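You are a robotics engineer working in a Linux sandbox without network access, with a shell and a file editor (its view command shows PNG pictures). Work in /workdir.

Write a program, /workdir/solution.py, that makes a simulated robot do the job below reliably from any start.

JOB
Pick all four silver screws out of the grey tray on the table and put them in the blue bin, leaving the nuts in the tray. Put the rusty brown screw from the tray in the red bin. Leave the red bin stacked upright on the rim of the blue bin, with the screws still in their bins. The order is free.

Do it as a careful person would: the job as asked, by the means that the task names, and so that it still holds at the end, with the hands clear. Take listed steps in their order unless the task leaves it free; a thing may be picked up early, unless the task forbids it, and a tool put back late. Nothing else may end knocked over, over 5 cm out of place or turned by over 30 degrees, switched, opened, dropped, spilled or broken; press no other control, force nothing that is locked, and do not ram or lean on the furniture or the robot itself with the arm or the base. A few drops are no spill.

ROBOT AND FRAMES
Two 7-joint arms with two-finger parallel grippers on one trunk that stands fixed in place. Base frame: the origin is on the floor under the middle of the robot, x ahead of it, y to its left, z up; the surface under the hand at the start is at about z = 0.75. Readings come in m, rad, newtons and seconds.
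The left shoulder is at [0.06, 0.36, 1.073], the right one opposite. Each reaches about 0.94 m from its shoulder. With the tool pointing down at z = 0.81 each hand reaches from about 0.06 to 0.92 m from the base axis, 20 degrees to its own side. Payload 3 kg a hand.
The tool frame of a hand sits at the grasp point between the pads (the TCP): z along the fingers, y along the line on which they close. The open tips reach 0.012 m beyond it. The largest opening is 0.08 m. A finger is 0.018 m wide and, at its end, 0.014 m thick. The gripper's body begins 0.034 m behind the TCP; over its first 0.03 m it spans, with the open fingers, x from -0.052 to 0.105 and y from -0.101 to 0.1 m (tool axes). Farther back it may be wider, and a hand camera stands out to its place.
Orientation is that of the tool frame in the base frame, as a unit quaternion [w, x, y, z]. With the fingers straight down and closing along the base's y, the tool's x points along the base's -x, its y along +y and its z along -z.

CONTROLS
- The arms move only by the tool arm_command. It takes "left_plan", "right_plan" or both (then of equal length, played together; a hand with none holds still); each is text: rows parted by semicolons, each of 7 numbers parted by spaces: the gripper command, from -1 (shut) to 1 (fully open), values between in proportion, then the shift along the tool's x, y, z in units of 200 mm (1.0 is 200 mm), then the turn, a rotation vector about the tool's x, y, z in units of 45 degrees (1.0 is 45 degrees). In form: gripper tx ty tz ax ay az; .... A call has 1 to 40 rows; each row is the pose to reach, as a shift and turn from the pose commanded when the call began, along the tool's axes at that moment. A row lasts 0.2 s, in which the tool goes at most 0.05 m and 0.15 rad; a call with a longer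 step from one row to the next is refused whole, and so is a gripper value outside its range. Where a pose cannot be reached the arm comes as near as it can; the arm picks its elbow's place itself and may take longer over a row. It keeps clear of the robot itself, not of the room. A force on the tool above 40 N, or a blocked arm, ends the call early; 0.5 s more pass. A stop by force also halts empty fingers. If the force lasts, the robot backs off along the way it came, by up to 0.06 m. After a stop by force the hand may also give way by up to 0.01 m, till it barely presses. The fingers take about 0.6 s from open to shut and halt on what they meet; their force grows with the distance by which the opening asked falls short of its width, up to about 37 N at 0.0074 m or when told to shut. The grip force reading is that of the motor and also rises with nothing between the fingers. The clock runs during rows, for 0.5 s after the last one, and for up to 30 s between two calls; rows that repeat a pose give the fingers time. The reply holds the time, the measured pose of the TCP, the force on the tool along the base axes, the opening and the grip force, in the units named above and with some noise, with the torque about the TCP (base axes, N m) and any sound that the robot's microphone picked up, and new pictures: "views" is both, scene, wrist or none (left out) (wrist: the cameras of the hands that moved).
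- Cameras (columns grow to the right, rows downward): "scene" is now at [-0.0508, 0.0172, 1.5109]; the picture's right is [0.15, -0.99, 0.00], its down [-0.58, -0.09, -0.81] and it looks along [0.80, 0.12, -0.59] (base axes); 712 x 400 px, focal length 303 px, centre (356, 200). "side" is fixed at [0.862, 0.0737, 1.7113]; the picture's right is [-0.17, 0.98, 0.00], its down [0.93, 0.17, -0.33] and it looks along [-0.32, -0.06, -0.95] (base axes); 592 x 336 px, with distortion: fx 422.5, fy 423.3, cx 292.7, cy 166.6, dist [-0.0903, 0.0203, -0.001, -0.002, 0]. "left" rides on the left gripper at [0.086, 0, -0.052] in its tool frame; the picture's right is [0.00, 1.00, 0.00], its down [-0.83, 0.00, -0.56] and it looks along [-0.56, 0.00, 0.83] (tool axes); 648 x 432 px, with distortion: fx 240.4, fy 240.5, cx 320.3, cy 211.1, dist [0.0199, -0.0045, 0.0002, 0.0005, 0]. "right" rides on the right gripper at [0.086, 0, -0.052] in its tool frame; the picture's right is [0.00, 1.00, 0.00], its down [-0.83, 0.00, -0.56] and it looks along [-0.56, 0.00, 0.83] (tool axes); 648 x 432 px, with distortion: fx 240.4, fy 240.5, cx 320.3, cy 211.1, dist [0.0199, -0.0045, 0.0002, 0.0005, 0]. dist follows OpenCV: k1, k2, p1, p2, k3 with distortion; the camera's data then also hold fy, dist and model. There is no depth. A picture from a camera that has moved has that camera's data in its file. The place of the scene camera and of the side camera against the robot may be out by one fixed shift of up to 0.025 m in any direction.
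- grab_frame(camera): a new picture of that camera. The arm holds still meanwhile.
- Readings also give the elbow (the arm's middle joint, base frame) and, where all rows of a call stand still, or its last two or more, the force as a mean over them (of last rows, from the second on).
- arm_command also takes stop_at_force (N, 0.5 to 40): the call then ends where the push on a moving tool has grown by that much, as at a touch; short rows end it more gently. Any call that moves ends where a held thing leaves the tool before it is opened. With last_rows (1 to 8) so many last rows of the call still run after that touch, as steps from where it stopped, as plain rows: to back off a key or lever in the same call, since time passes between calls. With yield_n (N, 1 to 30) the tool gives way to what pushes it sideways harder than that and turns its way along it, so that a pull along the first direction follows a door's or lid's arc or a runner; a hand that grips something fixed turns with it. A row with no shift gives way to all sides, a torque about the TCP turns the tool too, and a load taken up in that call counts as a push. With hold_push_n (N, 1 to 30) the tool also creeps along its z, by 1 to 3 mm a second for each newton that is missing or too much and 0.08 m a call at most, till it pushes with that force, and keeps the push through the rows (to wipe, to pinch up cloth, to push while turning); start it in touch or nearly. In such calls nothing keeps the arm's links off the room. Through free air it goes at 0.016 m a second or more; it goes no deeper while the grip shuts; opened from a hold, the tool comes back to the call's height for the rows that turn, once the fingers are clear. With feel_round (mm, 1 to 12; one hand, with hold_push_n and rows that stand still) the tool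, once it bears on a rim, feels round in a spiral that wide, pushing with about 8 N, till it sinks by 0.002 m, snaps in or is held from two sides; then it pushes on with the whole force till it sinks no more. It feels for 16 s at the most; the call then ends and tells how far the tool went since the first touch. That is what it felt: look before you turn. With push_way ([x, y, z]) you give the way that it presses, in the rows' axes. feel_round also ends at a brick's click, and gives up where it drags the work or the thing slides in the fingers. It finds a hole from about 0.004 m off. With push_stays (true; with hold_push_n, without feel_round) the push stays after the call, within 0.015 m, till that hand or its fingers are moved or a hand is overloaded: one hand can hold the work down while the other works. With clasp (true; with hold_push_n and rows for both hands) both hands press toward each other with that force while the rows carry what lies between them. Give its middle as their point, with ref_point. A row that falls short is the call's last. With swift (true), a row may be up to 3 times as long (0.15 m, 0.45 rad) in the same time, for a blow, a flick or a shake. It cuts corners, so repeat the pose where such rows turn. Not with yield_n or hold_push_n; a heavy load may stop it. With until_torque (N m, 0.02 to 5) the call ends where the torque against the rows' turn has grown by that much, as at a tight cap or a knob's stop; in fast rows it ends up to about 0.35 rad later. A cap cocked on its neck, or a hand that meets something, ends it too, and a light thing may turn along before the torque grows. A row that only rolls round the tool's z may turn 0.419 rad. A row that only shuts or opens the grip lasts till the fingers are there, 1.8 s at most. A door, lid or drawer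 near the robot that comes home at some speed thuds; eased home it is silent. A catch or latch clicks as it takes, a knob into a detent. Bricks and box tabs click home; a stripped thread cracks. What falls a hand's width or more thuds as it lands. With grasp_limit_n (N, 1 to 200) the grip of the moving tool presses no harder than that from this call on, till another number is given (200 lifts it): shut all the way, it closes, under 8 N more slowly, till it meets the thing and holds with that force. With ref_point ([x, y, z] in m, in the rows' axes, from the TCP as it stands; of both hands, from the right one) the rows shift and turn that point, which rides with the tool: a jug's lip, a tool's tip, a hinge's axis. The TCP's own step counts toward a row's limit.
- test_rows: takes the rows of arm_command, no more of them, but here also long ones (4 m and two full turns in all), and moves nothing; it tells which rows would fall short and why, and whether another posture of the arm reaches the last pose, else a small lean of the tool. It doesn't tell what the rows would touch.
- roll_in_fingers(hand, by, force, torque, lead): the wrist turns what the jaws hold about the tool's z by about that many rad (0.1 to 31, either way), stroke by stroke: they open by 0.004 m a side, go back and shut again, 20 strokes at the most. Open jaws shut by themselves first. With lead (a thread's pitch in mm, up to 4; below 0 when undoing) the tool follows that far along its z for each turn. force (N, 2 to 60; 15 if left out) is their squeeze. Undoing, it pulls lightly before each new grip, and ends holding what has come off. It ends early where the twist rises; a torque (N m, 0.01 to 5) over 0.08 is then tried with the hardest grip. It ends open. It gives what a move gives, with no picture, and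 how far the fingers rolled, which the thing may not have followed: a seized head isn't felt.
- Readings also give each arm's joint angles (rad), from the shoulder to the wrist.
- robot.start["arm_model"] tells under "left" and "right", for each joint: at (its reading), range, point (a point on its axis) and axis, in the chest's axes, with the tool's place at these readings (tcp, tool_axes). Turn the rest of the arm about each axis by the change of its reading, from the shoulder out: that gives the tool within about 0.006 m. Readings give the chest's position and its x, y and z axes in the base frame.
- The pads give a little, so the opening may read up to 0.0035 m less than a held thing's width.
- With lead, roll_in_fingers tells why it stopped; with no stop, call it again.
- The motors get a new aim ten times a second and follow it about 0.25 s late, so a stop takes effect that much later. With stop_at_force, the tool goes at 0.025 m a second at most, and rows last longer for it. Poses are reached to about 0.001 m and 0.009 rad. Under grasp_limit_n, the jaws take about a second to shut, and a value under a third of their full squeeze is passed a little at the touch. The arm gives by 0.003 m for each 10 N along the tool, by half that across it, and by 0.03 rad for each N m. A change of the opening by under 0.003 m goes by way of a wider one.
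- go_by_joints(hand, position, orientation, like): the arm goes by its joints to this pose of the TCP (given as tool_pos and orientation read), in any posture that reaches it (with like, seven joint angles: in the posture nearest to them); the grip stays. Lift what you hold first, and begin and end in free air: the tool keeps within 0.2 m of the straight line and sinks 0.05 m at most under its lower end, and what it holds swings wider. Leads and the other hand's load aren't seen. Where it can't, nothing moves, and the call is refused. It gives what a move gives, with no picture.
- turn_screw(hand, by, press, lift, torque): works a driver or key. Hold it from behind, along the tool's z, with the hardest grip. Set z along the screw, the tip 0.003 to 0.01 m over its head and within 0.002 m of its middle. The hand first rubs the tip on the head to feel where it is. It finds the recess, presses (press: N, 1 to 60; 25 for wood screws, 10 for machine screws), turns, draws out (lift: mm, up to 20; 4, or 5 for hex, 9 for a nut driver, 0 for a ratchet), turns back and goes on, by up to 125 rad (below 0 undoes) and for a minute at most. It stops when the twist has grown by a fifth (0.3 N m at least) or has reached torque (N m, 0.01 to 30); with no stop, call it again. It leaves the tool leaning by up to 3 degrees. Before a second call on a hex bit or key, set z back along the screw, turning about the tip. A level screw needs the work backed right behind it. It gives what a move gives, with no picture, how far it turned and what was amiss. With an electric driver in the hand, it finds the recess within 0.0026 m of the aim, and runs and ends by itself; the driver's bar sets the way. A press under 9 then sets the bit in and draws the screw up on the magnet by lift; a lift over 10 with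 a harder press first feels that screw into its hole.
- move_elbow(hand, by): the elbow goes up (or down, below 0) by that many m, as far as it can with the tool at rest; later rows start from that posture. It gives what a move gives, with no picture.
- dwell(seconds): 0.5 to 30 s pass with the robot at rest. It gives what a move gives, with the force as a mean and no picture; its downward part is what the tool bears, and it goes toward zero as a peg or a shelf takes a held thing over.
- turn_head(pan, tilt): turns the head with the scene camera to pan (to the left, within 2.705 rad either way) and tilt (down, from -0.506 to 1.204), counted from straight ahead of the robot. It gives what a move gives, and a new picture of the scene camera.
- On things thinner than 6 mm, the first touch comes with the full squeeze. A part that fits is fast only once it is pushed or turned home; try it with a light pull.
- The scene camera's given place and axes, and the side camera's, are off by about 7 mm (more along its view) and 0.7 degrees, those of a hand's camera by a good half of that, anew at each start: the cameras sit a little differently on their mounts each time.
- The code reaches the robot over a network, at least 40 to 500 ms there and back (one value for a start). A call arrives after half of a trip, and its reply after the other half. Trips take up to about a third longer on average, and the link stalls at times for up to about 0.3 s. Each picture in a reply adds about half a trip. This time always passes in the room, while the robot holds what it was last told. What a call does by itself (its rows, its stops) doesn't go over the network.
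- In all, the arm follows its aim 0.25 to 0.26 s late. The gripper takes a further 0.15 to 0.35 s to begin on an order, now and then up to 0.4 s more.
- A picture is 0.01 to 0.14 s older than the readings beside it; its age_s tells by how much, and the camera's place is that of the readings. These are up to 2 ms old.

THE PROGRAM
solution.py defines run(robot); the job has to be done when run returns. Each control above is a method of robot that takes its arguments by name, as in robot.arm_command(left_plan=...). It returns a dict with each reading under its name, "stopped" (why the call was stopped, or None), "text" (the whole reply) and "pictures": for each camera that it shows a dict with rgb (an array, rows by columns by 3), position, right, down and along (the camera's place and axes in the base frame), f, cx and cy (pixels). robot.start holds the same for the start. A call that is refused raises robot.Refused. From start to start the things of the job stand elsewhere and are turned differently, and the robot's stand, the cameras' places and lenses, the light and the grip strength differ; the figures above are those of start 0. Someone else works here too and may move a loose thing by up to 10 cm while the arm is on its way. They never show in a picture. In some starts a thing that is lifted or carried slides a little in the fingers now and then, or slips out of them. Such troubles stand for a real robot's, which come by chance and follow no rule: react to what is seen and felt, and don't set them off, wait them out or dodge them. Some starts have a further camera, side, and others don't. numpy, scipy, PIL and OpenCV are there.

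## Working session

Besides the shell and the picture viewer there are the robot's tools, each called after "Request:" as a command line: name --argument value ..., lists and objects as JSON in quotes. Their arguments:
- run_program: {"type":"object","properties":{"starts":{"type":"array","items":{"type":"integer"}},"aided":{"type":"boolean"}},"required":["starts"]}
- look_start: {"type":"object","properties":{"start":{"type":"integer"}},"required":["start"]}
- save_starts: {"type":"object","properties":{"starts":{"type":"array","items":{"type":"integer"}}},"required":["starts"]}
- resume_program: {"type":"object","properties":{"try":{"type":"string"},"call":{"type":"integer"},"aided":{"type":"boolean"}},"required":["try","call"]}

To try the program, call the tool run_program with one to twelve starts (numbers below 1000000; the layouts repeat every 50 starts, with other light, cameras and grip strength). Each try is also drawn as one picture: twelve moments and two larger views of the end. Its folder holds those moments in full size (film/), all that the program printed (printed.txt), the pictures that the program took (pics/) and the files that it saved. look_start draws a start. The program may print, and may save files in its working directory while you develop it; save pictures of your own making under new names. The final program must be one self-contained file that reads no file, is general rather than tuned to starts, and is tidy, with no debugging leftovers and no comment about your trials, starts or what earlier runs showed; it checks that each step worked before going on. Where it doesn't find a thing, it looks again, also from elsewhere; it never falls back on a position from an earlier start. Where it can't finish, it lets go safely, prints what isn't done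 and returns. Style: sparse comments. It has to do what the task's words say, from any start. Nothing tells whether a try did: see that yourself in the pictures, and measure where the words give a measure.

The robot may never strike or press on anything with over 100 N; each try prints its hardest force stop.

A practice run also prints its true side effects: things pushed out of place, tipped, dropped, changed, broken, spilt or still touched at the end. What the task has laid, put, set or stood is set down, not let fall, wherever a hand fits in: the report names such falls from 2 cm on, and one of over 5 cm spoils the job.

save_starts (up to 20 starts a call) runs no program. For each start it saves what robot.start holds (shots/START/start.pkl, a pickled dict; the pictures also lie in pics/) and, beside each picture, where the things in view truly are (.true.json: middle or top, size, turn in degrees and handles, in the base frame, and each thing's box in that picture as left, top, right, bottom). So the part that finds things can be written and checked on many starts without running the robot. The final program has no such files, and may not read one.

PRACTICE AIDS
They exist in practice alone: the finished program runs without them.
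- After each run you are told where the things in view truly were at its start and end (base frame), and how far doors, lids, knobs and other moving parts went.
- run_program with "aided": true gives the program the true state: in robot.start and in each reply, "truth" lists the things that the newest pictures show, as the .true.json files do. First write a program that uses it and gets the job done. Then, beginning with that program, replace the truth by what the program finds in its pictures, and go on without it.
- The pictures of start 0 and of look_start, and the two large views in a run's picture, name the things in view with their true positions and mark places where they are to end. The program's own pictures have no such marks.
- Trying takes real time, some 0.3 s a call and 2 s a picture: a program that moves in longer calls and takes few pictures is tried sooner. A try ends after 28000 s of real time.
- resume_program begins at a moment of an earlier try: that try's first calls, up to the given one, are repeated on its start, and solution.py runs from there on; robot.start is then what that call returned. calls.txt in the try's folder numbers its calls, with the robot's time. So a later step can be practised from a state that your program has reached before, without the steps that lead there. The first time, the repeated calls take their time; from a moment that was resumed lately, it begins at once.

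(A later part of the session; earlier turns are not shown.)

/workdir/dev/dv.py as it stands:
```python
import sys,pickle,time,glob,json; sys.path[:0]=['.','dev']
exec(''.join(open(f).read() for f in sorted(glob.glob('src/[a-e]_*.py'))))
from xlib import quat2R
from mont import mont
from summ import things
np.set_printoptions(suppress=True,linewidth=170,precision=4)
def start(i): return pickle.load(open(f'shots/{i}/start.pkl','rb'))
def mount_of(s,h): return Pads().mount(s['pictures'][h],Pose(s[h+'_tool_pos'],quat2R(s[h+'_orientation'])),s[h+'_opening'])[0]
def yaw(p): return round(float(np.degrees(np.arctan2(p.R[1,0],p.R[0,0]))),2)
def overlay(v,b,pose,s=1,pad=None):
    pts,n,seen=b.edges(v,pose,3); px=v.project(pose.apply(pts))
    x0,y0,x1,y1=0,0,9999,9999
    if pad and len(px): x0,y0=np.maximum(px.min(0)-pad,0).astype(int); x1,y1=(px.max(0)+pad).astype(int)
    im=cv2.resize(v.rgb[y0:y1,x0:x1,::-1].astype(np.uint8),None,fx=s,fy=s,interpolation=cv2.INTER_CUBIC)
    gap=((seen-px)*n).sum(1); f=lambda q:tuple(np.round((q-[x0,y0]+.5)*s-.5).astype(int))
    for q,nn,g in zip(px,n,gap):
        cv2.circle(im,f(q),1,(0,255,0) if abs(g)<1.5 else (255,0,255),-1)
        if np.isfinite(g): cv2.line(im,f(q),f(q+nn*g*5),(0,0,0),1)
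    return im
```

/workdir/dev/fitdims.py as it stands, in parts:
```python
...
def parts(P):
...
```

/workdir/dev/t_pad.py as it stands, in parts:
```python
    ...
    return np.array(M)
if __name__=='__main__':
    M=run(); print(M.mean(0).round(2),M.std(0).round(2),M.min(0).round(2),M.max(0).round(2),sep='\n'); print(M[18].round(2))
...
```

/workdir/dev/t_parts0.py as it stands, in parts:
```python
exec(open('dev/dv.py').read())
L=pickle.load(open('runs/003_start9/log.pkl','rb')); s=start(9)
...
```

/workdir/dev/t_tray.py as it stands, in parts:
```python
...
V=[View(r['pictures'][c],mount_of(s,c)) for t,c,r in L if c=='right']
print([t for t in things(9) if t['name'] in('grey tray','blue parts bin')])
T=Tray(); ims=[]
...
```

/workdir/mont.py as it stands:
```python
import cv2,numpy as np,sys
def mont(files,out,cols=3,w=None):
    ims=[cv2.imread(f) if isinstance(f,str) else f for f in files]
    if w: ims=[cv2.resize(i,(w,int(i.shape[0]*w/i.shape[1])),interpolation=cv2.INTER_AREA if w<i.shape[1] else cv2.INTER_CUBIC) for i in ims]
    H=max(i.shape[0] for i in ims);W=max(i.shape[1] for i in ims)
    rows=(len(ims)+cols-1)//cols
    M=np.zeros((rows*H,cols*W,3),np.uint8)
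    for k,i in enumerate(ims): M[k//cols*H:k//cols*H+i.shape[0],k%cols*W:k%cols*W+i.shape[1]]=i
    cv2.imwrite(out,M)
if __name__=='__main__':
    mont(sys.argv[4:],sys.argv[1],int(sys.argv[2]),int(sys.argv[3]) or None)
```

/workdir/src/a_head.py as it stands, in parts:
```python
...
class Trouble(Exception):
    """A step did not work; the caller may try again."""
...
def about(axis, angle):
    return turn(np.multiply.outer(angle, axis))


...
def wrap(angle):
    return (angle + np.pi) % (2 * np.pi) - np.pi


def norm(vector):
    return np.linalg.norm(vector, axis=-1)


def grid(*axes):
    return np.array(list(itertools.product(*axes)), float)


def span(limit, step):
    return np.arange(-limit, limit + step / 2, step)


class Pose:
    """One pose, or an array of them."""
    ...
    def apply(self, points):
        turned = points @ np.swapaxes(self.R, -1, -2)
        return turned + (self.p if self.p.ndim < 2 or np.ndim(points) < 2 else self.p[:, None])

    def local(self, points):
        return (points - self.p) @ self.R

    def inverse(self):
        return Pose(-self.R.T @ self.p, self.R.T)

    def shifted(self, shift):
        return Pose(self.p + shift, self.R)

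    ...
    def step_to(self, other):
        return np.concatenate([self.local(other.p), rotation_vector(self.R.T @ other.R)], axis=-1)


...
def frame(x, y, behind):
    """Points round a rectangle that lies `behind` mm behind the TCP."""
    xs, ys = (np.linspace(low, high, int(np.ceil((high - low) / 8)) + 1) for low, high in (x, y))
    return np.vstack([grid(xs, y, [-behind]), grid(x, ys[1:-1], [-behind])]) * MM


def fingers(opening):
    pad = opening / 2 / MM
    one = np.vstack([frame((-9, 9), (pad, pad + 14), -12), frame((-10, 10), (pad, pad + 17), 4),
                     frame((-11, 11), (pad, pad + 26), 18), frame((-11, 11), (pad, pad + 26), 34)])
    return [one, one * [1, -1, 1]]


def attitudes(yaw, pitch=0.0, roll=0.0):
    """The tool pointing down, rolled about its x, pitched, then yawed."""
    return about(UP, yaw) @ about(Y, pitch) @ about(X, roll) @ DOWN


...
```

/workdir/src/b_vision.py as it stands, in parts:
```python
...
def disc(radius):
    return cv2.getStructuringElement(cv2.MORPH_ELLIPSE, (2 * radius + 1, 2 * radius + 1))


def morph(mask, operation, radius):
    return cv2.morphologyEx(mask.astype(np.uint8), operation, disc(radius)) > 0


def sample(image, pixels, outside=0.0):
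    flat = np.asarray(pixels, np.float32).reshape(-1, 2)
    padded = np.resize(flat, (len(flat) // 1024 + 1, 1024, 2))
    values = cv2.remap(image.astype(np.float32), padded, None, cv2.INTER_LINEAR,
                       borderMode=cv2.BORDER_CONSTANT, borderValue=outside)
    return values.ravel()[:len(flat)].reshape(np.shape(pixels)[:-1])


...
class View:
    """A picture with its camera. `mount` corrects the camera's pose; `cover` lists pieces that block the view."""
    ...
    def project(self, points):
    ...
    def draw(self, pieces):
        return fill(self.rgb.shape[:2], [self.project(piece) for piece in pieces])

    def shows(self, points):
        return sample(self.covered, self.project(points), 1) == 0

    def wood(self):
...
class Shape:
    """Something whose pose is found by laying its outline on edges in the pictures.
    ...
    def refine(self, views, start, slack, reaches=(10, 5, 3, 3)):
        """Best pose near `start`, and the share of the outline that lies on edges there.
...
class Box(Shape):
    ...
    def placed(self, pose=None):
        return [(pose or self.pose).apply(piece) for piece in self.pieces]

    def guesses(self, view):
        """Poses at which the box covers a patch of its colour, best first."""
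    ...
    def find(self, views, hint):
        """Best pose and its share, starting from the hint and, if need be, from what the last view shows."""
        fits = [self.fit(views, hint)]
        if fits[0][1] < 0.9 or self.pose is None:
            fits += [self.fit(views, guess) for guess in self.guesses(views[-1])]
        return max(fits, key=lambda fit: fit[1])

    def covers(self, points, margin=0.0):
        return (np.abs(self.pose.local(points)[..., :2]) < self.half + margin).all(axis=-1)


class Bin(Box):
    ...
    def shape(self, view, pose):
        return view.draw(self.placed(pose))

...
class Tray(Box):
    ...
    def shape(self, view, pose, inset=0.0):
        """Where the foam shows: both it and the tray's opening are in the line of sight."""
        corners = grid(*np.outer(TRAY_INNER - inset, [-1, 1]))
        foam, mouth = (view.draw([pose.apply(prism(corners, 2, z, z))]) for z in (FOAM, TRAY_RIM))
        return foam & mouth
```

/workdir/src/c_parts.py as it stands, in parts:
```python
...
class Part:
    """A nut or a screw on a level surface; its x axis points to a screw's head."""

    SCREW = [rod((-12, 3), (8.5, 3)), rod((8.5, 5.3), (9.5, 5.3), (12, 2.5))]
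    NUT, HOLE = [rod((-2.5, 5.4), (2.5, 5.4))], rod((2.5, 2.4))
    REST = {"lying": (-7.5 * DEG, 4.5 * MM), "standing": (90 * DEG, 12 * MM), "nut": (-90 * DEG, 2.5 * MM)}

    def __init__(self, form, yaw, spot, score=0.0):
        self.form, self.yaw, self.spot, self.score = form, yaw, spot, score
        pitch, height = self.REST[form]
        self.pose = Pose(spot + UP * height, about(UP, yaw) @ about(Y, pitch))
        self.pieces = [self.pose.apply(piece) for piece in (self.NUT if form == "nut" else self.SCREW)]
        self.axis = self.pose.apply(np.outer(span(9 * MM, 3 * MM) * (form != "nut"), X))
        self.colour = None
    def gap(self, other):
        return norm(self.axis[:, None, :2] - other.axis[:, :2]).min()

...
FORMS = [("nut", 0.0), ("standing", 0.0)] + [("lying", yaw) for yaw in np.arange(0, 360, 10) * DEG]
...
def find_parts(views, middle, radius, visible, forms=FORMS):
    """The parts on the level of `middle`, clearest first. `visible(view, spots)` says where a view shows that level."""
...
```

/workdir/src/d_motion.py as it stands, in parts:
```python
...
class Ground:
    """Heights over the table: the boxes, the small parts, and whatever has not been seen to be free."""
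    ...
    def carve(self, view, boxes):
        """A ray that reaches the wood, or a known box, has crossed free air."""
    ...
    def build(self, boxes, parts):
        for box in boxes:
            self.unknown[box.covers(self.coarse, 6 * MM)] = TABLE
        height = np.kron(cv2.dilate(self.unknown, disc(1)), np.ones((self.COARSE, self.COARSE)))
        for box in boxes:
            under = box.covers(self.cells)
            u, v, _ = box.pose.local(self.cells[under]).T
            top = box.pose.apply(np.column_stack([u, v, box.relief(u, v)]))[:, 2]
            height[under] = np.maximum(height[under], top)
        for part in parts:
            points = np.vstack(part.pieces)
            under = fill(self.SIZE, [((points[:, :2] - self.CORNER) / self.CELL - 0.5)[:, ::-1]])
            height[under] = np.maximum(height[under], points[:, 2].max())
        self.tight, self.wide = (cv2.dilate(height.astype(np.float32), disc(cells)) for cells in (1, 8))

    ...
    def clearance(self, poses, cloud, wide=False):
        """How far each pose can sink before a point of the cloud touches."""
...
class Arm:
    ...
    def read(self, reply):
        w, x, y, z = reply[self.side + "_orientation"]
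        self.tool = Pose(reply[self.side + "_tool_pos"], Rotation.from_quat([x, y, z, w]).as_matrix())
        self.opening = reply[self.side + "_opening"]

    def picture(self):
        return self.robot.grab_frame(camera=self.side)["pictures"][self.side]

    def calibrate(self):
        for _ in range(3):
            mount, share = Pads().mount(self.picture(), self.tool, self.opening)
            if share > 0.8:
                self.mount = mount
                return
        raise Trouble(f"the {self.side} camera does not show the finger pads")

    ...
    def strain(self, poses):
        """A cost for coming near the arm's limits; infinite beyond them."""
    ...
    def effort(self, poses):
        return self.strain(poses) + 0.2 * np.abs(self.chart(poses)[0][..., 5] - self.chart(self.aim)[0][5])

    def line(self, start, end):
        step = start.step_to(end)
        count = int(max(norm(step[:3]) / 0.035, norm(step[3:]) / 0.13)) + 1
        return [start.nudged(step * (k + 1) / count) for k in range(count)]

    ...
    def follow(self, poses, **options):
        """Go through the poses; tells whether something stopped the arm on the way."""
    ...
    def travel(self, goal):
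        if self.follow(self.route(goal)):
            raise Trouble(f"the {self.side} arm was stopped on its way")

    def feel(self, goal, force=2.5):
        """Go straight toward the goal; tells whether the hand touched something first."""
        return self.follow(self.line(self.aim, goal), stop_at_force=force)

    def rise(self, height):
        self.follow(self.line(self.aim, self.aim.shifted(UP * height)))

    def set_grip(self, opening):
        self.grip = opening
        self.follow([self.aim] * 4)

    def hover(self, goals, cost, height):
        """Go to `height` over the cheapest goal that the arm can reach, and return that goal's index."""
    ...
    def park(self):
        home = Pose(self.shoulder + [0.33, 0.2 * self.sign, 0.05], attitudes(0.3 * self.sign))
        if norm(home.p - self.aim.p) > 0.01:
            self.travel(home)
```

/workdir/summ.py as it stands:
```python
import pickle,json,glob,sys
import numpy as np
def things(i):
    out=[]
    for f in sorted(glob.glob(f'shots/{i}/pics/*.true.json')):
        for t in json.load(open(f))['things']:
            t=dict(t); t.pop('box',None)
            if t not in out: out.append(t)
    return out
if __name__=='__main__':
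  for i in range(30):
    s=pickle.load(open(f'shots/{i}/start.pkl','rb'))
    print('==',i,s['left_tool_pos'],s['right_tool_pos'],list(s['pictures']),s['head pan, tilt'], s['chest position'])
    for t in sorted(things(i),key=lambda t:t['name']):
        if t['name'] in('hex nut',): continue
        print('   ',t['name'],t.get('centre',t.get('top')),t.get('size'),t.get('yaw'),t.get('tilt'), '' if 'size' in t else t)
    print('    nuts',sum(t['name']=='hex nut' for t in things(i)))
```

```bash
cd /workdir; python3 - <<'EOF'
s=open('src/d_motion.py').read()
s=s.replace('''            self.unknown[box.covers(self.coarse, 6 * MM)] = TABLE
''','''            self.unknown[box.covers(self.coarse, 6 * MM)] = TABLE
        for part in parts:
            self.unknown[norm(self.coarse - part.spot) < 0.03] = TABLE
''')
s=s.replace('''        for part in parts:
            points = np.vstack(part.pieces)
''','''        height = cv2.dilate(height, disc(1))
        for part in parts:
            points = np.vstack(part.pieces)
''')
open('src/d_motion.py','w').write(s)
s=open('src/c_parts.py').read()
s=s.replace("rod((8.5, 5.3), (9.5, 5.3), (12, 2.5))","rod((8.5, 5.6), (9.5, 5.6), (12, 2.5))")
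open('src/c_parts.py','w').write(s)
EOF
cat > src/e_job.py <<'EOF'


# ---------------------------------------------------------------- choosing poses

def leaning(R):
    return np.arccos(np.clip(-R[..., 2, 2], -1, 1))


def vantages(arm, target, distance, unlike):
    """Poses from which the hand's camera sees the target, from another side than in the views `unlike`."""
    yaw, pitch, angle, far = grid(YAWS, np.arange(-30, 16, 15) * DEG, np.array([12, 22, 32]) * DEG,
                                  distance * np.array([1, 1.2, 1.45, 1.75, 2.1])).T
    R = attitudes(yaw, pitch)
    ray = (R @ about(Y, -angle))[..., 2]
    poses = Pose(target - ray * far[:, None] - R @ CAMERA, R)
    cost = 5 * np.log(far / distance) + ((angle - pitch - 24 * DEG) / (15 * DEG)) ** 2 + np.abs(pitch) * 1.5
    for view in unlike:
        earlier = (target - view.pose.p) / norm(target - view.pose.p)
        cost += 5 * np.maximum(1 - norm(ray - earlier) / 0.7, 0)
    cost[arm.ground.clearance(poses, arm.cloud(), wide=True) < 0.015] = np.inf
    return poses, cost + arm.effort(poses)


class Hold:
    """A way to take a screw: the jaws' turns against it, their opening, and the place along it."""

    def __init__(self, turns, opening, along, cost):
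        self.turns, self.opening, self.along, self.cost = np.array(turns) * DEG, opening * MM, along * MM, cost

    def poses(self, arm, screw, R=None):
        if R is None:
            R = attitudes(*grid(screw.yaw + self.turns, np.array([0, 6, 12, 17, 22, 28, -6, -12, -17, -22, -28]) * DEG,
                                span(15 * DEG, 1.5 * DEG)).T)
        spot = screw.pose.apply(X * self.along)
        low_side = np.clip(-R[:, 2, 0] * 25, -6, 6) * MM
        poses = Pose(spot - R[..., 2] * TIP - R[..., 0] * low_side[:, None], R)
        tips = np.vstack(fingers(self.opening))
        air = 9 * MM if screw.form == "standing" else 0
        poses.p[:, 2] += screw.spot[2] + air - poses.apply(tips)[..., 2].min(axis=1)
        bite = TIP - ((spot - poses.p) * R[..., 2]).sum(axis=1)
        cost = self.cost + 4 * np.exp(-bite / (1.5 * MM)) + (leaning(R) / (20 * DEG)) ** 2 + arm.effort(poses)
        cost[bite < MM] = np.inf
        able = np.isfinite(cost)
        swept = np.vstack([tips] + fingers(max(self.opening - 0.016, 0)) + [HAND + UP * 1.5 * MM])
        cost[able] += np.where(arm.ground.clearance(poses[able], swept) > -0.3 * MM, 0, np.inf)
        return poses, cost


HOLDS = {"standing": [Hold(range(0, 360, 15), 22, -8, 0)],
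         "lying": [Hold([0, 180], 16, -2, 0), Hold([0, 180], 17, 9, 1), Hold([0, 180], 13, -8, 2),
                   Hold([20, -20, 160, 200], 22, 0, 2), Hold([90, 270], 35, 0, 3)]}


def releases(arm, bin, load, R=None):
    """Poses that bring the load as near the bin's floor as the hand can go."""
    if R is None:
        R = bin.pose.R @ attitudes(*grid(YAWS, span(30 * DEG, 10 * DEG), span(24 * DEG, 8 * DEG)).T)
    spots = bin.pose.apply(grid([-30, -5, 20, 28, 36], [-8, 0, 8], [0]) * MM + UP * 0.03)
    R, spots = np.repeat(R, len(spots), axis=0), np.tile(spots, (len(R), 1))
    poses = Pose(spots - R[..., 2] * TIP, R)
    poses = poses[np.isfinite(arm.strain(poses))]
    poses.p[:, 2] -= arm.ground.clearance(poses, np.vstack([HAND, load] + fingers(RELEASE))) - 2.5 * MM
    fall = poses.apply(load)[..., 2].min(axis=1, initial=np.inf) - bin.pose.p[2] - BIN_FLOOR
    cost = np.maximum(fall - 0.012, 0) / 0.004 + (leaning(poses.R) / (20 * DEG)) ** 2 + arm.effort(poses)
    return poses, np.where(fall < 0.042, cost, np.inf)


def bin_grips():
    """Tool poses, in a bin's frame, that pinch a side wall at its middle rib."""
    side, yaw, pitch = grid([1, -1], [0, np.pi], span(28 * DEG, 4 * DEG)).T
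    return Pose(np.column_stack([side * 0 - 12, side * 43.2, 51 + 8 * np.abs(pitch)]) * MM, attitudes(yaw, pitch))


def seat(blue, side, outward=0.0, height=BIN_LEDGE, roll=0.0):
    """The red bin over the blue one, rolled about its feet on the gripped side."""
    feet = Y * side * BIN_FOOT
    R = about(X, -side * roll)
    return blue.pose @ Pose(feet - R @ feet + [0.5 * MM, side * outward, height], R)


RELEASE, BIN_OPENING = 22 * MM, 32 * MM


# ---------------------------------------------------------------- the job

class Job:
    def __init__(self, robot):
        self.robot, self.ground = robot, Ground()
        self.arms = [Arm(robot, side, self.ground) for side in ("left", "right")]
        self.tray, self.red, self.blue = Tray(), Bin("red"), Bin("blue")
        self.bins = {"silver": self.blue, "rusty": self.red}
        self.left_to_do = {"silver": 4, "rusty": 1}
        self.stacked = False
        self.parts, self.strays = [], []

    # ------------------------------------------------------------ looking

    def boxes(self):
        return [box for box in (self.tray, self.red, self.blue) if box.pose]

    def update(self, without=None):
        self.ground.build(self.boxes(), [part for part in self.parts if part is not without])

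    def nearest_arm(self, point):
        return min(self.arms, key=lambda arm: norm(point - arm.shoulder))

    def other(self, arm):
        return self.arms[arm is self.arms[0]]

    def look(self, arm, target, distance, unlike=()):
        self.other(arm).park()
        arm.hover(*vantages(arm, target, distance, unlike), 0.0)
        view = arm.view()
        self.ground.carve(view, self.boxes())
        self.update()
        return view

    def hints(self, box):
        """Where the box may be: where it was, where the head sees it, where a hand sees it."""
        if box.pose:
            yield box.pose
            box.pose = None
        for arm in self.arms:
            arm.park()
        for pan in (0.15, 0.7, -0.5):
            yield from box.guesses(View(self.robot.turn_head(pan=pan, tilt=0.85)["pictures"]["scene"]))[:1]
        for spot in grid([0.4, 0.7], [0.4, 0.1, -0.3], [TABLE]):
            yield from box.guesses(self.look(self.nearest_arm(spot), spot, 0.38))[:2]

    def locate(self, box, arm=None, looks=2):
        """Measure the box's pose with a hand's camera; returns the views."""
        for pose in self.hints(box):
            for _ in range(2):
                views = []
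                while len(views) < looks:
                    middle = pose.apply(UP * box.patch_level)
                    views.append(self.look(arm or self.nearest_arm(middle), middle, box.distance, views))
                    pose, share = box.find(views, pose)
                    if share < 0.6:
                        break
                else:
                    box.pose = pose
                    self.update()
                    return views
                pose, share = box.find(views[-1:], pose)
                if share < 0.4:
                    break
        raise Trouble(f"the {box.name} was not found")

    def on_foam(self, view, spots):
        return view.shows(spots) & (sample(self.tray.shape(view, self.tray.pose, 3 * MM), view.project(spots)) > 0.9)

    def on_table(self, view, spots):
        boxes = morph(view.draw([piece for box in self.boxes() for piece in box.placed()]), cv2.MORPH_DILATE, 3)
        bare = morph(view.wood(), cv2.MORPH_CLOSE, 12) & ~boxes
        return view.shows(spots) & (sample(bare, view.project(spots)) > 0.9)

    def scan(self, views, middle, radius, forms=FORMS):
        return find_parts(views, middle, radius, self.on_foam if middle[2] > TABLE + FOAM / 2 else self.on_table, forms)

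    def survey(self):
        views = self.locate(self.tray, looks=3)
        self.parts = self.scan(views, np.append(self.tray.pose.p[:2], TABLE + FOAM), 0.22)
        for spot in self.strays:
            views = []
            for _ in range(2):
                views.append(self.look(self.nearest_arm(spot), spot, 0.2, views))
            self.parts += self.scan(views, spot, 0.15)
        self.update()

    def screws(self, colour):
        return [part for part in self.parts if part.form != "nut" and part.colour == colour and part.score > 0.45]

    # ------------------------------------------------------------ screws

    def plan_pick(self, screw):
        """The arm and hold for a screw; an arm that also reaches the bin is preferred."""
        self.update(without=screw)
        options = []
        for arm in self.arms:
            picks = [(hold.poses(arm, screw)[1].min(), hold) for hold in HOLDS[screw.form]]
            cost, hold = min(picks, key=lambda pick: pick[0])
            if np.isfinite(cost):
                cost += min(releases(arm, self.bins[screw.colour], UP[None] * TIP)[1].min(initial=np.inf), 14)
                options.append((cost, arm, hold))
        self.update()
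        if not options:
            self.parts.remove(screw)
            raise Trouble("no hand can take hold of the screw")
        return min(options, key=lambda option: option[0])[1:]

    def pick(self, screw):
        arm, hold = self.plan_pick(screw)
        views = []
        for _ in range(2):
            views.append(self.look(arm, screw.spot, 0.15, views))
        seen = self.scan(views, screw.spot, 0.06)
        self.parts = [part for part in self.parts if np.abs(part.spot - screw.spot).max() > 0.045]
        self.parts += [part for part in seen if np.abs(part.spot - screw.spot).max() <= 0.045]
        screw = next((part for part in self.screws(screw.colour) if part.gap(screw) < 5 * MM), None)
        if screw is None:
            raise Trouble("the screw is not where it was seen")
        arm, hold = self.plan_pick(screw)
        self.other(arm).park()
        self.update(without=screw)
        poses, cost = hold.poses(arm, screw)
        self.update()
        arm.grip = hold.opening
        goal = poses[arm.hover(poses, cost, 0.045)]
        close = self.scan([arm.view()], screw.spot, 0.03, [(screw.form, screw.yaw)])
        close = [part for part in close if norm(part.spot - screw.spot) < 5 * MM and part.score > 0.4]
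        if not close:
            self.parts.remove(screw)
            raise Trouble("the screw has moved")
        goal = goal.shifted(close[0].spot - screw.spot)
        arm.follow(arm.line(arm.aim, goal.shifted(UP * 0.03)))
        touched = arm.feel(goal if screw.form == "standing" else goal.shifted(-UP * 3 * MM))
        early = touched and arm.tool.p[2] > goal.p[2] + 3 * MM
        if not early:
            arm.set_grip(0)
        self.parts.remove(screw)
        self.update()
        in_hand = arm.tool.inverse() @ close[0].pose
        arm.rise(0.03)
        if early or not 2.5 * MM < arm.opening < hold.opening - 3 * MM:
            arm.set_grip(hold.opening)
            raise Trouble("the fingers did not get the screw")
        arm.load = in_hand.apply(np.vstack(Part.SCREW)[::2])
        return arm, goal.shifted(-screw.spot)

    def check_held(self, arm):
        if arm.opening < 2.5 * MM:
            arm.load = np.zeros((0, 3))
            raise Trouble("the load slipped out of the fingers")

    def deposit(self, arm, bin):
        self.locate(bin, arm, looks=1)
        self.check_held(arm)
        poses, cost = releases(arm, bin, arm.load)
        goal = poses[arm.hover(poses, cost, 0.085)]
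        pose, share = bin.refine([arm.view()], bin.pose, bin.FLAT, (4, 3))
        if share < 0.5:
            raise Trouble(f"the {bin.name} has moved")
        arm.follow(arm.line(arm.aim, goal.shifted(UP * 0.06)))
        arm.feel(goal, 3)
        self.check_held(arm)
        if arm.tool.p[2] > goal.p[2] + 0.012:
            raise Trouble(f"the hand met something over the {bin.name}")
        arm.set_grip(RELEASE)
        arm.load = np.zeros((0, 3))
        arm.rise(0.07)

    def set_down(self, arm, rest):
        """Lay the held screw on the bare table between the arms; `rest` is the tool's pose over its resting place."""
        self.look(arm, np.array([0.42, 0, TABLE]), 0.3)
        room = cv2.distanceTransform((self.ground.tight < TABLE + MM).astype(np.uint8), cv2.DIST_L2, 3) * Ground.CELL
        x, y, yaw = grid(np.arange(0.28, 0.66, 0.03), span(0.33, 0.03), YAWS).T
        spots = np.column_stack([x, y, np.full(len(x), TABLE)])
        poses = Pose(spots, about(UP, yaw)) @ rest
        free = sample(room, ((spots[:, :2] - Ground.CORNER) / Ground.CELL)[:, ::-1])
        cost = arm.effort(poses) + 40 * np.maximum(0.12 - free, 0) + 5 * norm(spots - [0.45, 0, TABLE])
        cost[(free < 0.04) | (self.ground.clearance(poses, HAND) < 4 * MM)] = np.inf
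        best = arm.hover(poses, cost, 0.03)
        self.strays.append(spots[best])
        arm.feel(poses[best].shifted(-UP * 4 * MM))
        arm.set_grip(RELEASE)
        arm.load = np.zeros((0, 3))
        arm.rise(0.04)

    def bring(self, colour):
        if not self.screws(colour):
            self.survey()
        if not self.screws(colour):
            raise Trouble(f"no {colour} screw is in sight")
        bin = self.bins[colour]
        arm, rest = self.pick(self.screws(colour)[0])
        for _ in range(3):
            if not np.isfinite(releases(arm, bin, arm.load)[1]).any():
                break
            try:
                self.deposit(arm, bin)
                self.left_to_do[colour] -= 1
                return
            except Trouble as trouble:
                print(trouble)
                if arm.opening < 2.5 * MM:
                    self.strays.append(np.append(arm.tool.p[:2], TABLE))
                self.check_held(arm)
        self.set_down(arm, rest)

    # ------------------------------------------------------------ stacking

    def plan_grip(self):
        grips, options = bin_grips(), []
        sides = np.sign(grips.p[:, 1])
        cloud = np.vstack([HAND] + fingers(BIN_OPENING))
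        here = self.red.pose @ grips
        there = [seat(self.blue, side, -3 * MM, BIN_LEDGE, 5 * DEG) @ grips[k] for k, side in enumerate(sides)]
        rolled = Pose([pose.p for pose in there], [pose.R for pose in there])
        level = seat(self.blue, 1) @ grips
        for arm in self.arms:
            cost = (leaning(grips.R) / (12 * DEG)) ** 2 + arm.effort(here) + arm.strain(level) + arm.strain(rolled)
            for poses in (here, rolled, level):
                cost[self.ground.clearance(poses, cloud) < 2 * MM] = np.inf
            options.append((cost.min(), arm, cost))
        return min(options, key=lambda option: option[0])[1:]

    def take_red(self):
        arm, cost = self.plan_grip()
        self.other(arm).park()
        arm.grip = BIN_OPENING
        grip = bin_grips()[arm.hover(self.red.pose @ bin_grips(), cost, 0.075)]
        pose, share = self.red.refine([arm.view()], self.red.pose, self.red.FLAT, (4, 3))
        if share < 0.5:
            raise Trouble("the red bin has moved")
        goal = self.red.pose @ grip
        arm.follow(arm.line(arm.aim, goal.shifted(UP * 0.045)))
        if arm.feel(goal, 3):
            raise Trouble("the fingers met the red bin's rim")
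        arm.set_grip(0)
        if not 4 * MM < arm.opening < 14 * MM:
            arm.set_grip(BIN_OPENING)
            raise Trouble("the fingers did not get the red bin's wall")
        arm.load = grip.local(np.vstack([frame((-85, 85), (-51, 51), -z) for z in (0, 75)]))
        self.red.pose = None
        self.update()
        arm.rise(0.03)
        return arm, grip

    def place_red(self, arm, grip):
        side = np.sign(grip.p[1])

        def tool(*args):
            return seat(self.blue, side, *args) @ grip

        def height():
            return self.blue.pose.local(arm.tool.apply(grip.local(Y * side * BIN_FOOT)))[2]

        arm.travel(tool(-3 * MM, BIN_RIM + 0.02, 5 * DEG))
        arm.view()
        touched = arm.feel(tool(-3 * MM, BIN_LEDGE - 5 * MM, 5 * DEG), 2)
        ledge = height()
        print("ledge", touched, ledge)
        if not touched or abs(ledge - BIN_LEDGE) > 3 * MM:
            raise Trouble("the red bin's feet missed the blue bin's ledge")
        arm.follow([tool(-3 * MM, ledge + 2 * MM, 5 * DEG)])
        arm.feel(tool(2 * MM, ledge + 2 * MM, 5 * DEG), 6)
        arm.feel(tool(2 * MM, ledge + 2 * MM, 0), 4)
        touched = arm.feel(tool(2 * MM, ledge - 3 * MM, 0), 2)
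        print("seated", touched, height())
        arm.set_grip(BIN_OPENING)
        arm.load = np.zeros((0, 3))
        self.red.pose = seat(self.blue, side)
        self.update()
        arm.rise(0.06)

    def stack(self):
        self.locate(self.blue)
        self.locate(self.red)
        arm, grip = self.take_red()
        self.place_red(arm, grip)
        views = []
        for _ in range(2):
            views.append(self.look(arm, self.red.pose.apply(UP * 0.04), 0.22, views))
        pose, share = self.red.refine(views, self.red.pose, np.repeat([0.01, 0.1], 3))
        print("stack", share, seat(self.blue, 1).step_to(pose))
        self.stacked = True

    # ------------------------------------------------------------ all of it

    def next_step(self):
        colours = [colour for colour, count in self.left_to_do.items() if count]
        if colours:
            self.bring(colours[0])
        else:
            self.stack()

    def do(self):
        for arm in self.arms:
            arm.calibrate()
            arm.park()
        for bin in (self.red, self.blue):
            self.locate(bin)
        for _ in range(18):
            try:
                self.next_step()
            except Trouble as trouble:
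                print(trouble)
            if self.stacked:
                break
        for arm in self.arms:
            arm.park()


def run(robot):
    Job(robot).do()
EOF
cat > dev/t_plan.py <<'EOF'
exec(open('dev/dv.py').read())
class Fake:
    def __init__(s,i): s.start=start(i)
def truthjob(i):
    J=Job(Fake(i)); T={}
    for t in things(i): T.setdefault(t['name'],t)
    J.ground.unknown[:]=TABLE
    for b,n in ((J.red,'red parts bin'),(J.blue,'blue parts bin')):
        if n not in T: return None
        b.pose=Pose([*T[n]['centre'][:2],TABLE],about(UP,(T[n]['yaw']-90)*DEG))
    c=np.array([*T['grey tray']['centre'][:2],TABLE]); J.tray.pose=Pose(c,np.eye(3))
    for f,col,x,y in (('standing','silver',-.05,.06),('standing','silver',.01,-.06),('lying','silver',-.062,-.06),('lying','silver',.058,-.06),('lying','rusty',-.062,0)):
        p=Part(f,0.,c+[x,y,FOAM],.9); p.colour=col; J.parts.append(p)
    J.update(); return J
def att(R): 
    return '%d/%d'%(np.degrees(np.arcsin(-R[2,0])),np.degrees(np.arcsin(R[2,1])))
if __name__=='__main__':
  for i in range(30):
    J=truthjob(i); t=time.time()
    if not J: print(i,'missing'); continue
    out=[]
    for s in list(J.parts):
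        try: arm,hold=J.plan_pick(s)
        except Trouble: out.append('NONE'); continue
        J.update(s); P,c=hold.poses(arm,s); k=c.argmin(); bite=TIP-P[k].local(s.pose.apply(X*hold.along))[2]; J.update()
        Q,d=releases(arm,J.bins[s.colour],UP[None]*TIP)
        r='relay' if not np.isfinite(d).any() else '%d'%((Q[d.argmin()].apply(UP*TIP)[2]-.753)*1000)
        out.append(f"{arm.side[0]}{HOLDS[s.form].index(hold)} {att(P.R[k])} b{bite*1000:.1f} f{r}")
        J.parts.remove(s)
    arm,c=J.plan_grip(); Q,d=releases(J.arms[0],J.blue,UP[None]*TIP)
    print(i,' | '.join(out),'|| stack',arm.side[0],round(c.min(),1),att(bin_grips().R[c.argmin()]),'Lblue',np.isfinite(d).any(),round(time.time()-t,1),flush=True)
EOF
python3 dev/t_plan.py
```

```text
0 l0 0/0 b11.0 f13 | l0 21/-11 b4.6 f13 | l0 0/-5 b1.9 f13 | r0 0/-5 b1.9 f24 | l0 0/0 b4.2 f13 || stack l 0.3 0/0 Lblue True 3.1
1 l0 0/0 b11.0 f13 | l0 6/-4 b8.3 f13 | l0 0/-5 b1.9 f13 | l1 17/-8 b1.4 f13 | l0 0/0 b4.2 f13 || stack l 0.4 0/0 Lblue True 3.1
2 r0 0/0 b11.0 f18 | r0 0/0 b11.0 f18 | r0 0/-5 b1.9 f18 | r0 6/-5 b1.3 f18 | r0 0/0 b4.2 f13 || stack r 0.2 0/0 Lblue True 2.7
3 l0 11/1 b9.4 f13 | r0 6/-1 b9.6 frelay | r0 0/-5 b1.9 frelay | NONE | l0 22/0 b2.9 f13 || stack l 0.2 0/0 Lblue True 1.7
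4 l0 0/0 b11.0 f13 | l0 21/-5 b6.9 f13 | l0 0/-5 b1.9 f13 | r0 0/-5 b1.9 frelay | l0 0/0 b4.2 f13 || stack l 0.5 0/0 Lblue True 2.3
5 l0 0/0 b11.0 f13 | r0 0/0 b11.0 f26 | l1 11/-7 b2.0 f13 | r0 0/-5 b1.9 f26 | r0 0/0 b4.2 f13 || stack l 1.6 0/0 Lblue True 2.4
6 l0 0/0 b11.0 f13 | l0 6/-2 b9.0 f13 | l0 0/-5 b1.9 f13 | l1 17/-8 b1.4 f13 | r0 0/0 b4.2 f13 || stack l 0.1 0/0 Lblue True 2.8
7 l0 0/0 b11.0 f13 | l0 6/-1 b9.6 f13 | l0 0/-5 b1.9 f13 | l0 6/-5 b1.3 f13 | l0 0/0 b4.2 f13 || stack l 0.4 0/0 Lblue True 2.9
8 l0 0/0 b11.0 f13 | l0 0/-1 b10.3 f13 | l0 0/-5 b1.9 f13 | l0 6/-5 b1.3 f13 | l0 0/0 b4.2 f13 || stack l 0.3 0/0 Lblue True 2.6
9 l0 0/0 b11.0 f13 | l0 0/0 b11.0 f13 | l0 0/-5 b1.9 f13 | l0 0/-5 b1.9 f13 | r0 0/0 b4.2 f14 || stack l 0.3 0/0 Lblue True 3.3
10 l0 0/0 b11.0 f13 | l0 6/-5 b7.6 f13 | l0 0/-5 b1.9 f13 | r0 6/-5 b1.3 frelay | l0 0/0 b4.2 f13 || stack l 0.4 0/0 Lblue True 2.8
11 l0 0/0 b11.0 f13 | r0 0/0 b11.0 f21 | r0 0/-5 b1.9 f21 | r0 0/-5 b1.9 f21 | r0 0/0 b4.2 f13 || stack r 0.6 0/0 Lblue True 2.6
12 l0 6/1 b9.6 f13 | r0 0/0 b11.0 f21 | r0 0/-5 b1.9 f21 | r0 0/-5 b1.9 f21 | r0 0/0 b4.2 f13 || stack l 0.3 0/0 Lblue True 2.5
13 l0 0/0 b11.0 f13 | l0 0/0 b11.0 f13 | l0 0/-5 b1.9 f13 | l0 0/-5 b1.9 f13 | r0 0/0 b4.2 f13 || stack l 0.1 0/0 Lblue True 3.1
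14 l0 6/1 b9.6 f37 | r0 0/0 b11.0 frelay | l1 17/-8 b1.4 f37 | r0 0/-5 b1.9 frelay | r0 0/0 b4.2 f13 || stack l inf 28/0 Lblue True 2.1
15 l0 0/0 b11.0 f13 | l0 11/-5 b7.4 f13 | l0 0/-5 b1.9 f13 | r0 0/-5 b1.9 frelay | l0 0/0 b4.2 f13 || stack l 0.3 0/0 Lblue True 2.7
16 r0 0/0 b11.0 f13 | r0 0/0 b11.0 f13 | r0 0/-5 b1.9 f13 | r0 0/-5 b1.9 f13 | r0 0/0 b4.2 f13 || stack r 0.1 0/0 Lblue True 2.7
17 r0 0/0 b11.0 f13 | r0 0/0 b11.0 f13 | r0 0/-5 b1.9 f13 | r1 11/-7 b2.0 f13 | r0 0/0 b4.2 f13 || stack r 0.3 0/0 Lblue True 3.0Traceback (most recent call last):
  File "/workdir/dev/t_plan.py", line 19, in <module>
    J=truthjob(i); t=time.time()
  File "/workdir/dev/t_plan.py", line 11, in truthjob
    c=np.array([*T['grey tray']['centre'][:2],TABLE]); J.tray.pose=Pose(c,np.eye(3))
                 ~^^^^^^^^^^^^^
KeyError: 'grey tray'
```

```bash
cd /workdir; python3 - <<'EOF'
s=open('dev/t_plan.py').read()
s=s.replace("    c=np.array([*T['grey tray']['centre'][:2],TABLE]);","    c=np.array([*T.get('grey tray',T.get('foam insert',{'centre':np.add(T.get('rusty screw',{'centre':[0,0,0]})['centre'],[.062,0,0])}))['centre'][:2],TABLE]);")
s=s.replace("for i in range(30):","for i in map(int,sys.argv[1:]):").replace("    print(i,' | '","    print(i,J.tray.pose.p[:2],J.blue.pose.p[:2],yaw(J.blue.pose),J.red.pose.p[:2],yaw(J.red.pose),'\\n   ',' | '")
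open('dev/t_plan.py','w').write(s)
EOF
python3 dev/t_plan.py 3 14 $(seq 18 29)
```

```text
3 [ 0.831 -0.1  ] [0.859 0.184] -118.0 [0.656 0.265] 9.0 
    l0 11/1 b9.4 f13 | r0 6/-1 b9.6 frelay | r0 0/-5 b1.9 frelay | NONE | l0 22/0 b2.9 f13 || stack l 0.2 0/0 Lblue True 1.9
14 [ 0.75  -0.156] [0.89  0.123] -58.0 [0.314 0.09 ] 104.0 
    l0 6/1 b9.6 f37 | r0 0/0 b11.0 frelay | l1 17/-8 b1.4 f37 | r0 0/-5 b1.9 frelay | r0 0/0 b4.2 f13 || stack l inf 28/0 Lblue True 2.1
18 [ 0.8   -0.151] [0.678 0.267] 83.0 [ 0.351 -0.022] 3.0 
    l0 11/1 b9.4 f13 | r0 0/0 b11.0 frelay | r0 0/-5 b1.9 frelay | r0 6/-5 b1.3 frelay | r0 0/0 b4.2 f13 || stack l 0.6 0/0 Lblue True 2.4
19 [ 0.75 -0.22] [0.804 0.136] 116.0 [0.573 0.029] -10.0 
    l0 11/2 b8.7 f13 | r0 0/0 b11.0 frelay | r0 0/-5 b1.9 frelay | r0 0/-5 b1.9 frelay | r0 0/0 b4.2 f22 || stack l 0.8 0/0 Lblue True 2.3
20 [0.75 0.17] [0.695 0.434] -23.0 [0.407 0.194] -88.0 
    l0 0/0 b11.0 f13 | l0 0/0 b11.0 f13 | l0 0/-5 b1.9 f13 | l0 0/-5 b1.9 f13 | l0 0/0 b4.2 f13 || stack l 0.3 0/0 Lblue True 3.1
21 [ 0.696 -0.05 ] [0.773 0.309] -134.0 [0.332 0.132] -137.0 
    l0 0/0 b11.0 f13 | l0 6/-2 b9.0 f13 | l0 0/-5 b1.9 f13 | l1 11/-7 b2.0 f13 | l0 0/0 b4.2 f13 || stack l 0.4 0/0 Lblue True 2.7
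22 [ 0.8  -0.15] [0.692 0.155] 106.0 [0.545 0.117] -85.0 
    l0 11/2 b8.7 f13 | r0 0/0 b11.0 f26 | r0 0/-5 b1.9 f26 | r0 6/-5 b1.3 f26 | r0 0/0 b4.2 f13 || stack l inf 28/0 Lblue True 2.3
23 [ 0.75  -0.199] [0.624 0.117] 95.0 [ 0.315 -0.032] 97.0 
    r0 0/0 b11.0 f13 | r0 0/0 b11.0 f13 | r0 0/-5 b1.9 f13 | r0 0/-5 b1.9 f13 | r0 0/0 b4.2 f13 || stack l 0.3 0/0 Lblue True 2.7
24 [ 0.75 -0.22] [0.645 0.148] 61.0 [ 0.283 -0.043] -174.0 
    l0 11/2 b8.7 f13 | r0 0/0 b11.0 f21 | r0 0/-5 b1.9 f21 | r0 0/-5 b1.9 f21 | r0 0/0 b4.2 f13 || stack l 0.1 0/0 Lblue True 2.5
25 [ 0.555 -0.1  ] [0.581 0.23 ] -54.0 [0.33  0.277] 119.0 
    r0 0/0 b11.0 f13 | r0 0/0 b11.0 f13 | r0 0/-5 b1.9 f13 | r0 0/-5 b1.9 f13 | r0 0/0 b4.2 f13 || stack r 3.0 0/0 Lblue True 2.7
26 [ 0.75  -0.123] [0.841 0.158] -114.0 [0.46  0.208] -127.0 
    l0 0/0 b11.0 f20 | l0 28/-7 b5.4 f20 | l0 6/-5 b1.3 f20 | r0 0/-5 b1.9 frelay | l0 6/0 b3.6 f13 || stack l 0.5 0/0 Lblue True 2.0
27 [0.75 0.12] [0.71  0.485] 72.0 [0.296 0.461] -91.0 
    l0 0/0 b11.0 f13 | l0 0/0 b11.0 f13 | l0 0/-5 b1.9 f13 | l0 0/-5 b1.9 f13 | l0 0/0 b4.2 f13 || stack l 0.4 0/0 Lblue True 2.6
28 [0.75  0.031] [0.751 0.338] -58.0 [0.326 0.372] 127.0 
    l0 0/0 b11.0 f13 | l0 6/-2 b9.0 f13 | l0 0/-5 b1.9 f13 | l1 17/-8 b1.4 f13 | l0 0/0 b4.2 f13 || stack l inf 28/0 Lblue True 2.5
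29 [ 0.8   -0.033] [0.543 0.356] -124.0 [0.422 0.042] -100.0 
    l0 0/0 b11.0 f13 | l0 27/-5 b6.4 f13 | l0 6/-5 b1.3 f13 | NONE | r0 0/0 b4.2 f13 || stack l 0.4 0/0 Lblue True 2.3
```

```bash
cd /workdir; df -h . | tail -1; cat > dev/wrap.py <<'EOF'


# ======== practice wrapper (not part of the final program)
import pickle, time, traceback
np.set_printoptions(suppress=True, linewidth=170, precision=4)
LOG, TRUTH, CLOCK = [], {"now": [], "last": {}}, [0.0]


def _pack(v):
    return dict(png=cv2.imencode(".png", v.rgb.astype(np.uint8))[1], p=v.pose.p, R=v.pose.R, focal=v.focal, centre=v.centre,
                dist=v.dist, covered=np.packbits(v.covered), truth=v.truth)


class Spy:
    def __init__(self, robot):
        self.robot, self.start, self.Refused, self.n = robot, robot.start, robot.Refused, 0

    def __getattr__(self, name):
        def call(**kw):
            self.n += 1
            r = getattr(self.robot, name)(**kw)
            CLOCK[0] = r.get("time_s", CLOCK[0])
            if r.get("stopped") and not ("stop_at_force" in kw and "touch" in r["stopped"]):
                print(f"      #{self.n} STOP {r['stopped'][:150]}")
            for line in r["text"].split("\n"):
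                if "sound" in line.lower():
                    print(f"      #{self.n} {line[:150]}")
            if name == "test_rows" and "fall short" in r["text"]:
                print(f"      #{self.n} test_rows {r['text'][:200]}")
            if r.get("pictures") and "truth" in r:
                TRUTH["now"] = r["truth"]
                for t in r["truth"]:
                    if t["name"] in ("red parts bin", "blue parts bin", "grey tray", "rusty screw"):
                        old = TRUTH["last"].get(t["name"])
                        if old and (norm(np.subtract(old["centre"], t["centre"])) > 0.0025 or abs(old["yaw"] - t["yaw"]) > 2) and t["name"] != "rusty screw":
                            print(f"      #{self.n} TRUTH {t['name']} {old['centre']} {old['yaw']} -> {t['centre']} {t['yaw']} tilt {t['tilt']}")
                        TRUTH["last"][t["name"]] = t
            return r
        return call


_view_init = View.__init__
def _init(self, *a, **k):
    _view_init(self, *a, **k)
    self.truth = TRUTH["now"]
    self.index = len(VIEWS)
    VIEWS.append(_pack(self))
VIEWS = []
View.__init__ = _init


def _show(x):
    if isinstance(x, Part):
        return f"{x.form}/{x.colour}/{round(x.yaw / DEG)}@{x.spot[:2].round(3)}:{x.score:.2f}"
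    if isinstance(x, Arm):
        return x.side
    if isinstance(x, Box):
        return x.name
    if isinstance(x, Pose):
        return f"{x.p.round(4)} yaw {np.degrees(np.arctan2(x.R[1, 0], x.R[0, 0])):.1f} p/r {np.degrees(np.arcsin(-x.R[2, 0])):.1f}/{np.degrees(np.arcsin(x.R[2, 1])):.1f}"
    if isinstance(x, Hold):
        return f"hold(open {x.opening}, along {x.along})"
    if isinstance(x, (tuple, list)):
        return "(" + ", ".join(_show(y) for y in x[:8]) + ")"
    if isinstance(x, View):
        return f"v{x.index}"
    if isinstance(x, np.ndarray):
        return str(x.round(4)) if x.size < 7 else "..."
    return f"{x:.4f}" if isinstance(x, float) else str(x)[:30]


def _trace(cls, name, result=True, after=None):
    if not hasattr(cls, name):
        return
    f = getattr(cls, name)
    def g(self, *a, **k):
        if not result:
            print(f"[{CLOCK[0]:.0f}s] {name} {_show(a)}")
        r = f(self, *a, **k)
        if result:
            print(f"    {name} {_show(self) if cls is not Job else ''} {_show(a)} -> {_show(r) if not after else after(self, a, r)}")
        return r
    setattr(cls, name, g)


for _n in ("survey", "pick", "deposit", "set_down", "take_red", "place_red", "stack", "locate", "rake", "check_stack", "reposition_red"):
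    _trace(Job, _n, False)
_trace(Job, "plan_pick")
_trace(Box, "find")
_trace(Arm, "feel", after=lambda s, a, r: f"{r} at {_show(s.tool)}")
_trace(Arm, "set_grip", after=lambda s, a, r: f"{s.opening}")
_trace(Arm, "calibrate", after=lambda s, a, r: f"{s.mount}")

_refine = Shape.refine
def _logged_refine(self, views, start, slack, *a, **k):
    r = _refine(self, views, start, slack, *a, **k)
    if isinstance(self, Box):
        LOG.append(("refine", self.name, [v.index for v in views], (start.p, start.R), (r[0].p, r[0].R), r[1]))
        import sys
        if sys._getframe(1).f_code.co_name != "fit":
            print(f"    refine {self.name} {_show(views)} step {start.step_to(r[0]) * 1000} share {r[1]:.2f}")
    return r
Shape.refine = _logged_refine

_scan = Job.scan
def _logged_scan(self, views, middle, radius, *a):
    parts = _scan(self, views, middle, radius, *a)
    LOG.append(("scan", [v.index for v in views], middle, radius, a, [(b.pose.p, b.pose.R) if b.pose else None for b in (self.tray, self.red, self.blue)]))
    true = [t for v in views for t in v.truth if "screw" in t["name"]]
    out = []
    for p in parts:
        if p.form != "nut" and p.score > 0.4:
            d = min([norm(np.subtract(t["centre"], p.pose.p)) for t in true], default=9)
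            out.append(_show(p) + (f" err {d * 1000:.1f}" if d < 0.007 else " FALSE" if true or views[-1].truth else ""))
            if d >= 0.007 and views[-1].truth and OVERRIDE:
                p.score = 0.3
    print(f"    scan {_show(views)} nuts {sum(p.form == 'nut' for p in parts)} | " + " | ".join(out))
    return parts
Job.scan = _logged_scan

_run = run
def run(robot):
    t = time.process_time()
    try:
        _run(Spy(robot))
    except Exception:
        print(traceback.format_exc())
    print("cpu", round(time.process_time() - t), "clock", CLOCK[0], "views", len(VIEWS))
    pickle.dump((VIEWS, LOG), open("log.pkl", "wb"))
EOF
cat > build.sh <<'EOF'
#!/bin/bash
cd /workdir
cat src/[a-e]_*.py > solution.py
if [ "$1" != final ]; then echo -e "\n\nOVERRIDE = ${1:-False}" >> solution.py; cat dev/wrap.py >> solution.py; [ -n "$2" ] && cat $2 >> solution.py; fi
python3 -c "import solution" && wc -l solution.py
EOF
chmod +x build.sh; ./build.sh True
```

```text
/dev/vda        252G  1.7G   80G   2% /
1256 solution.py
```

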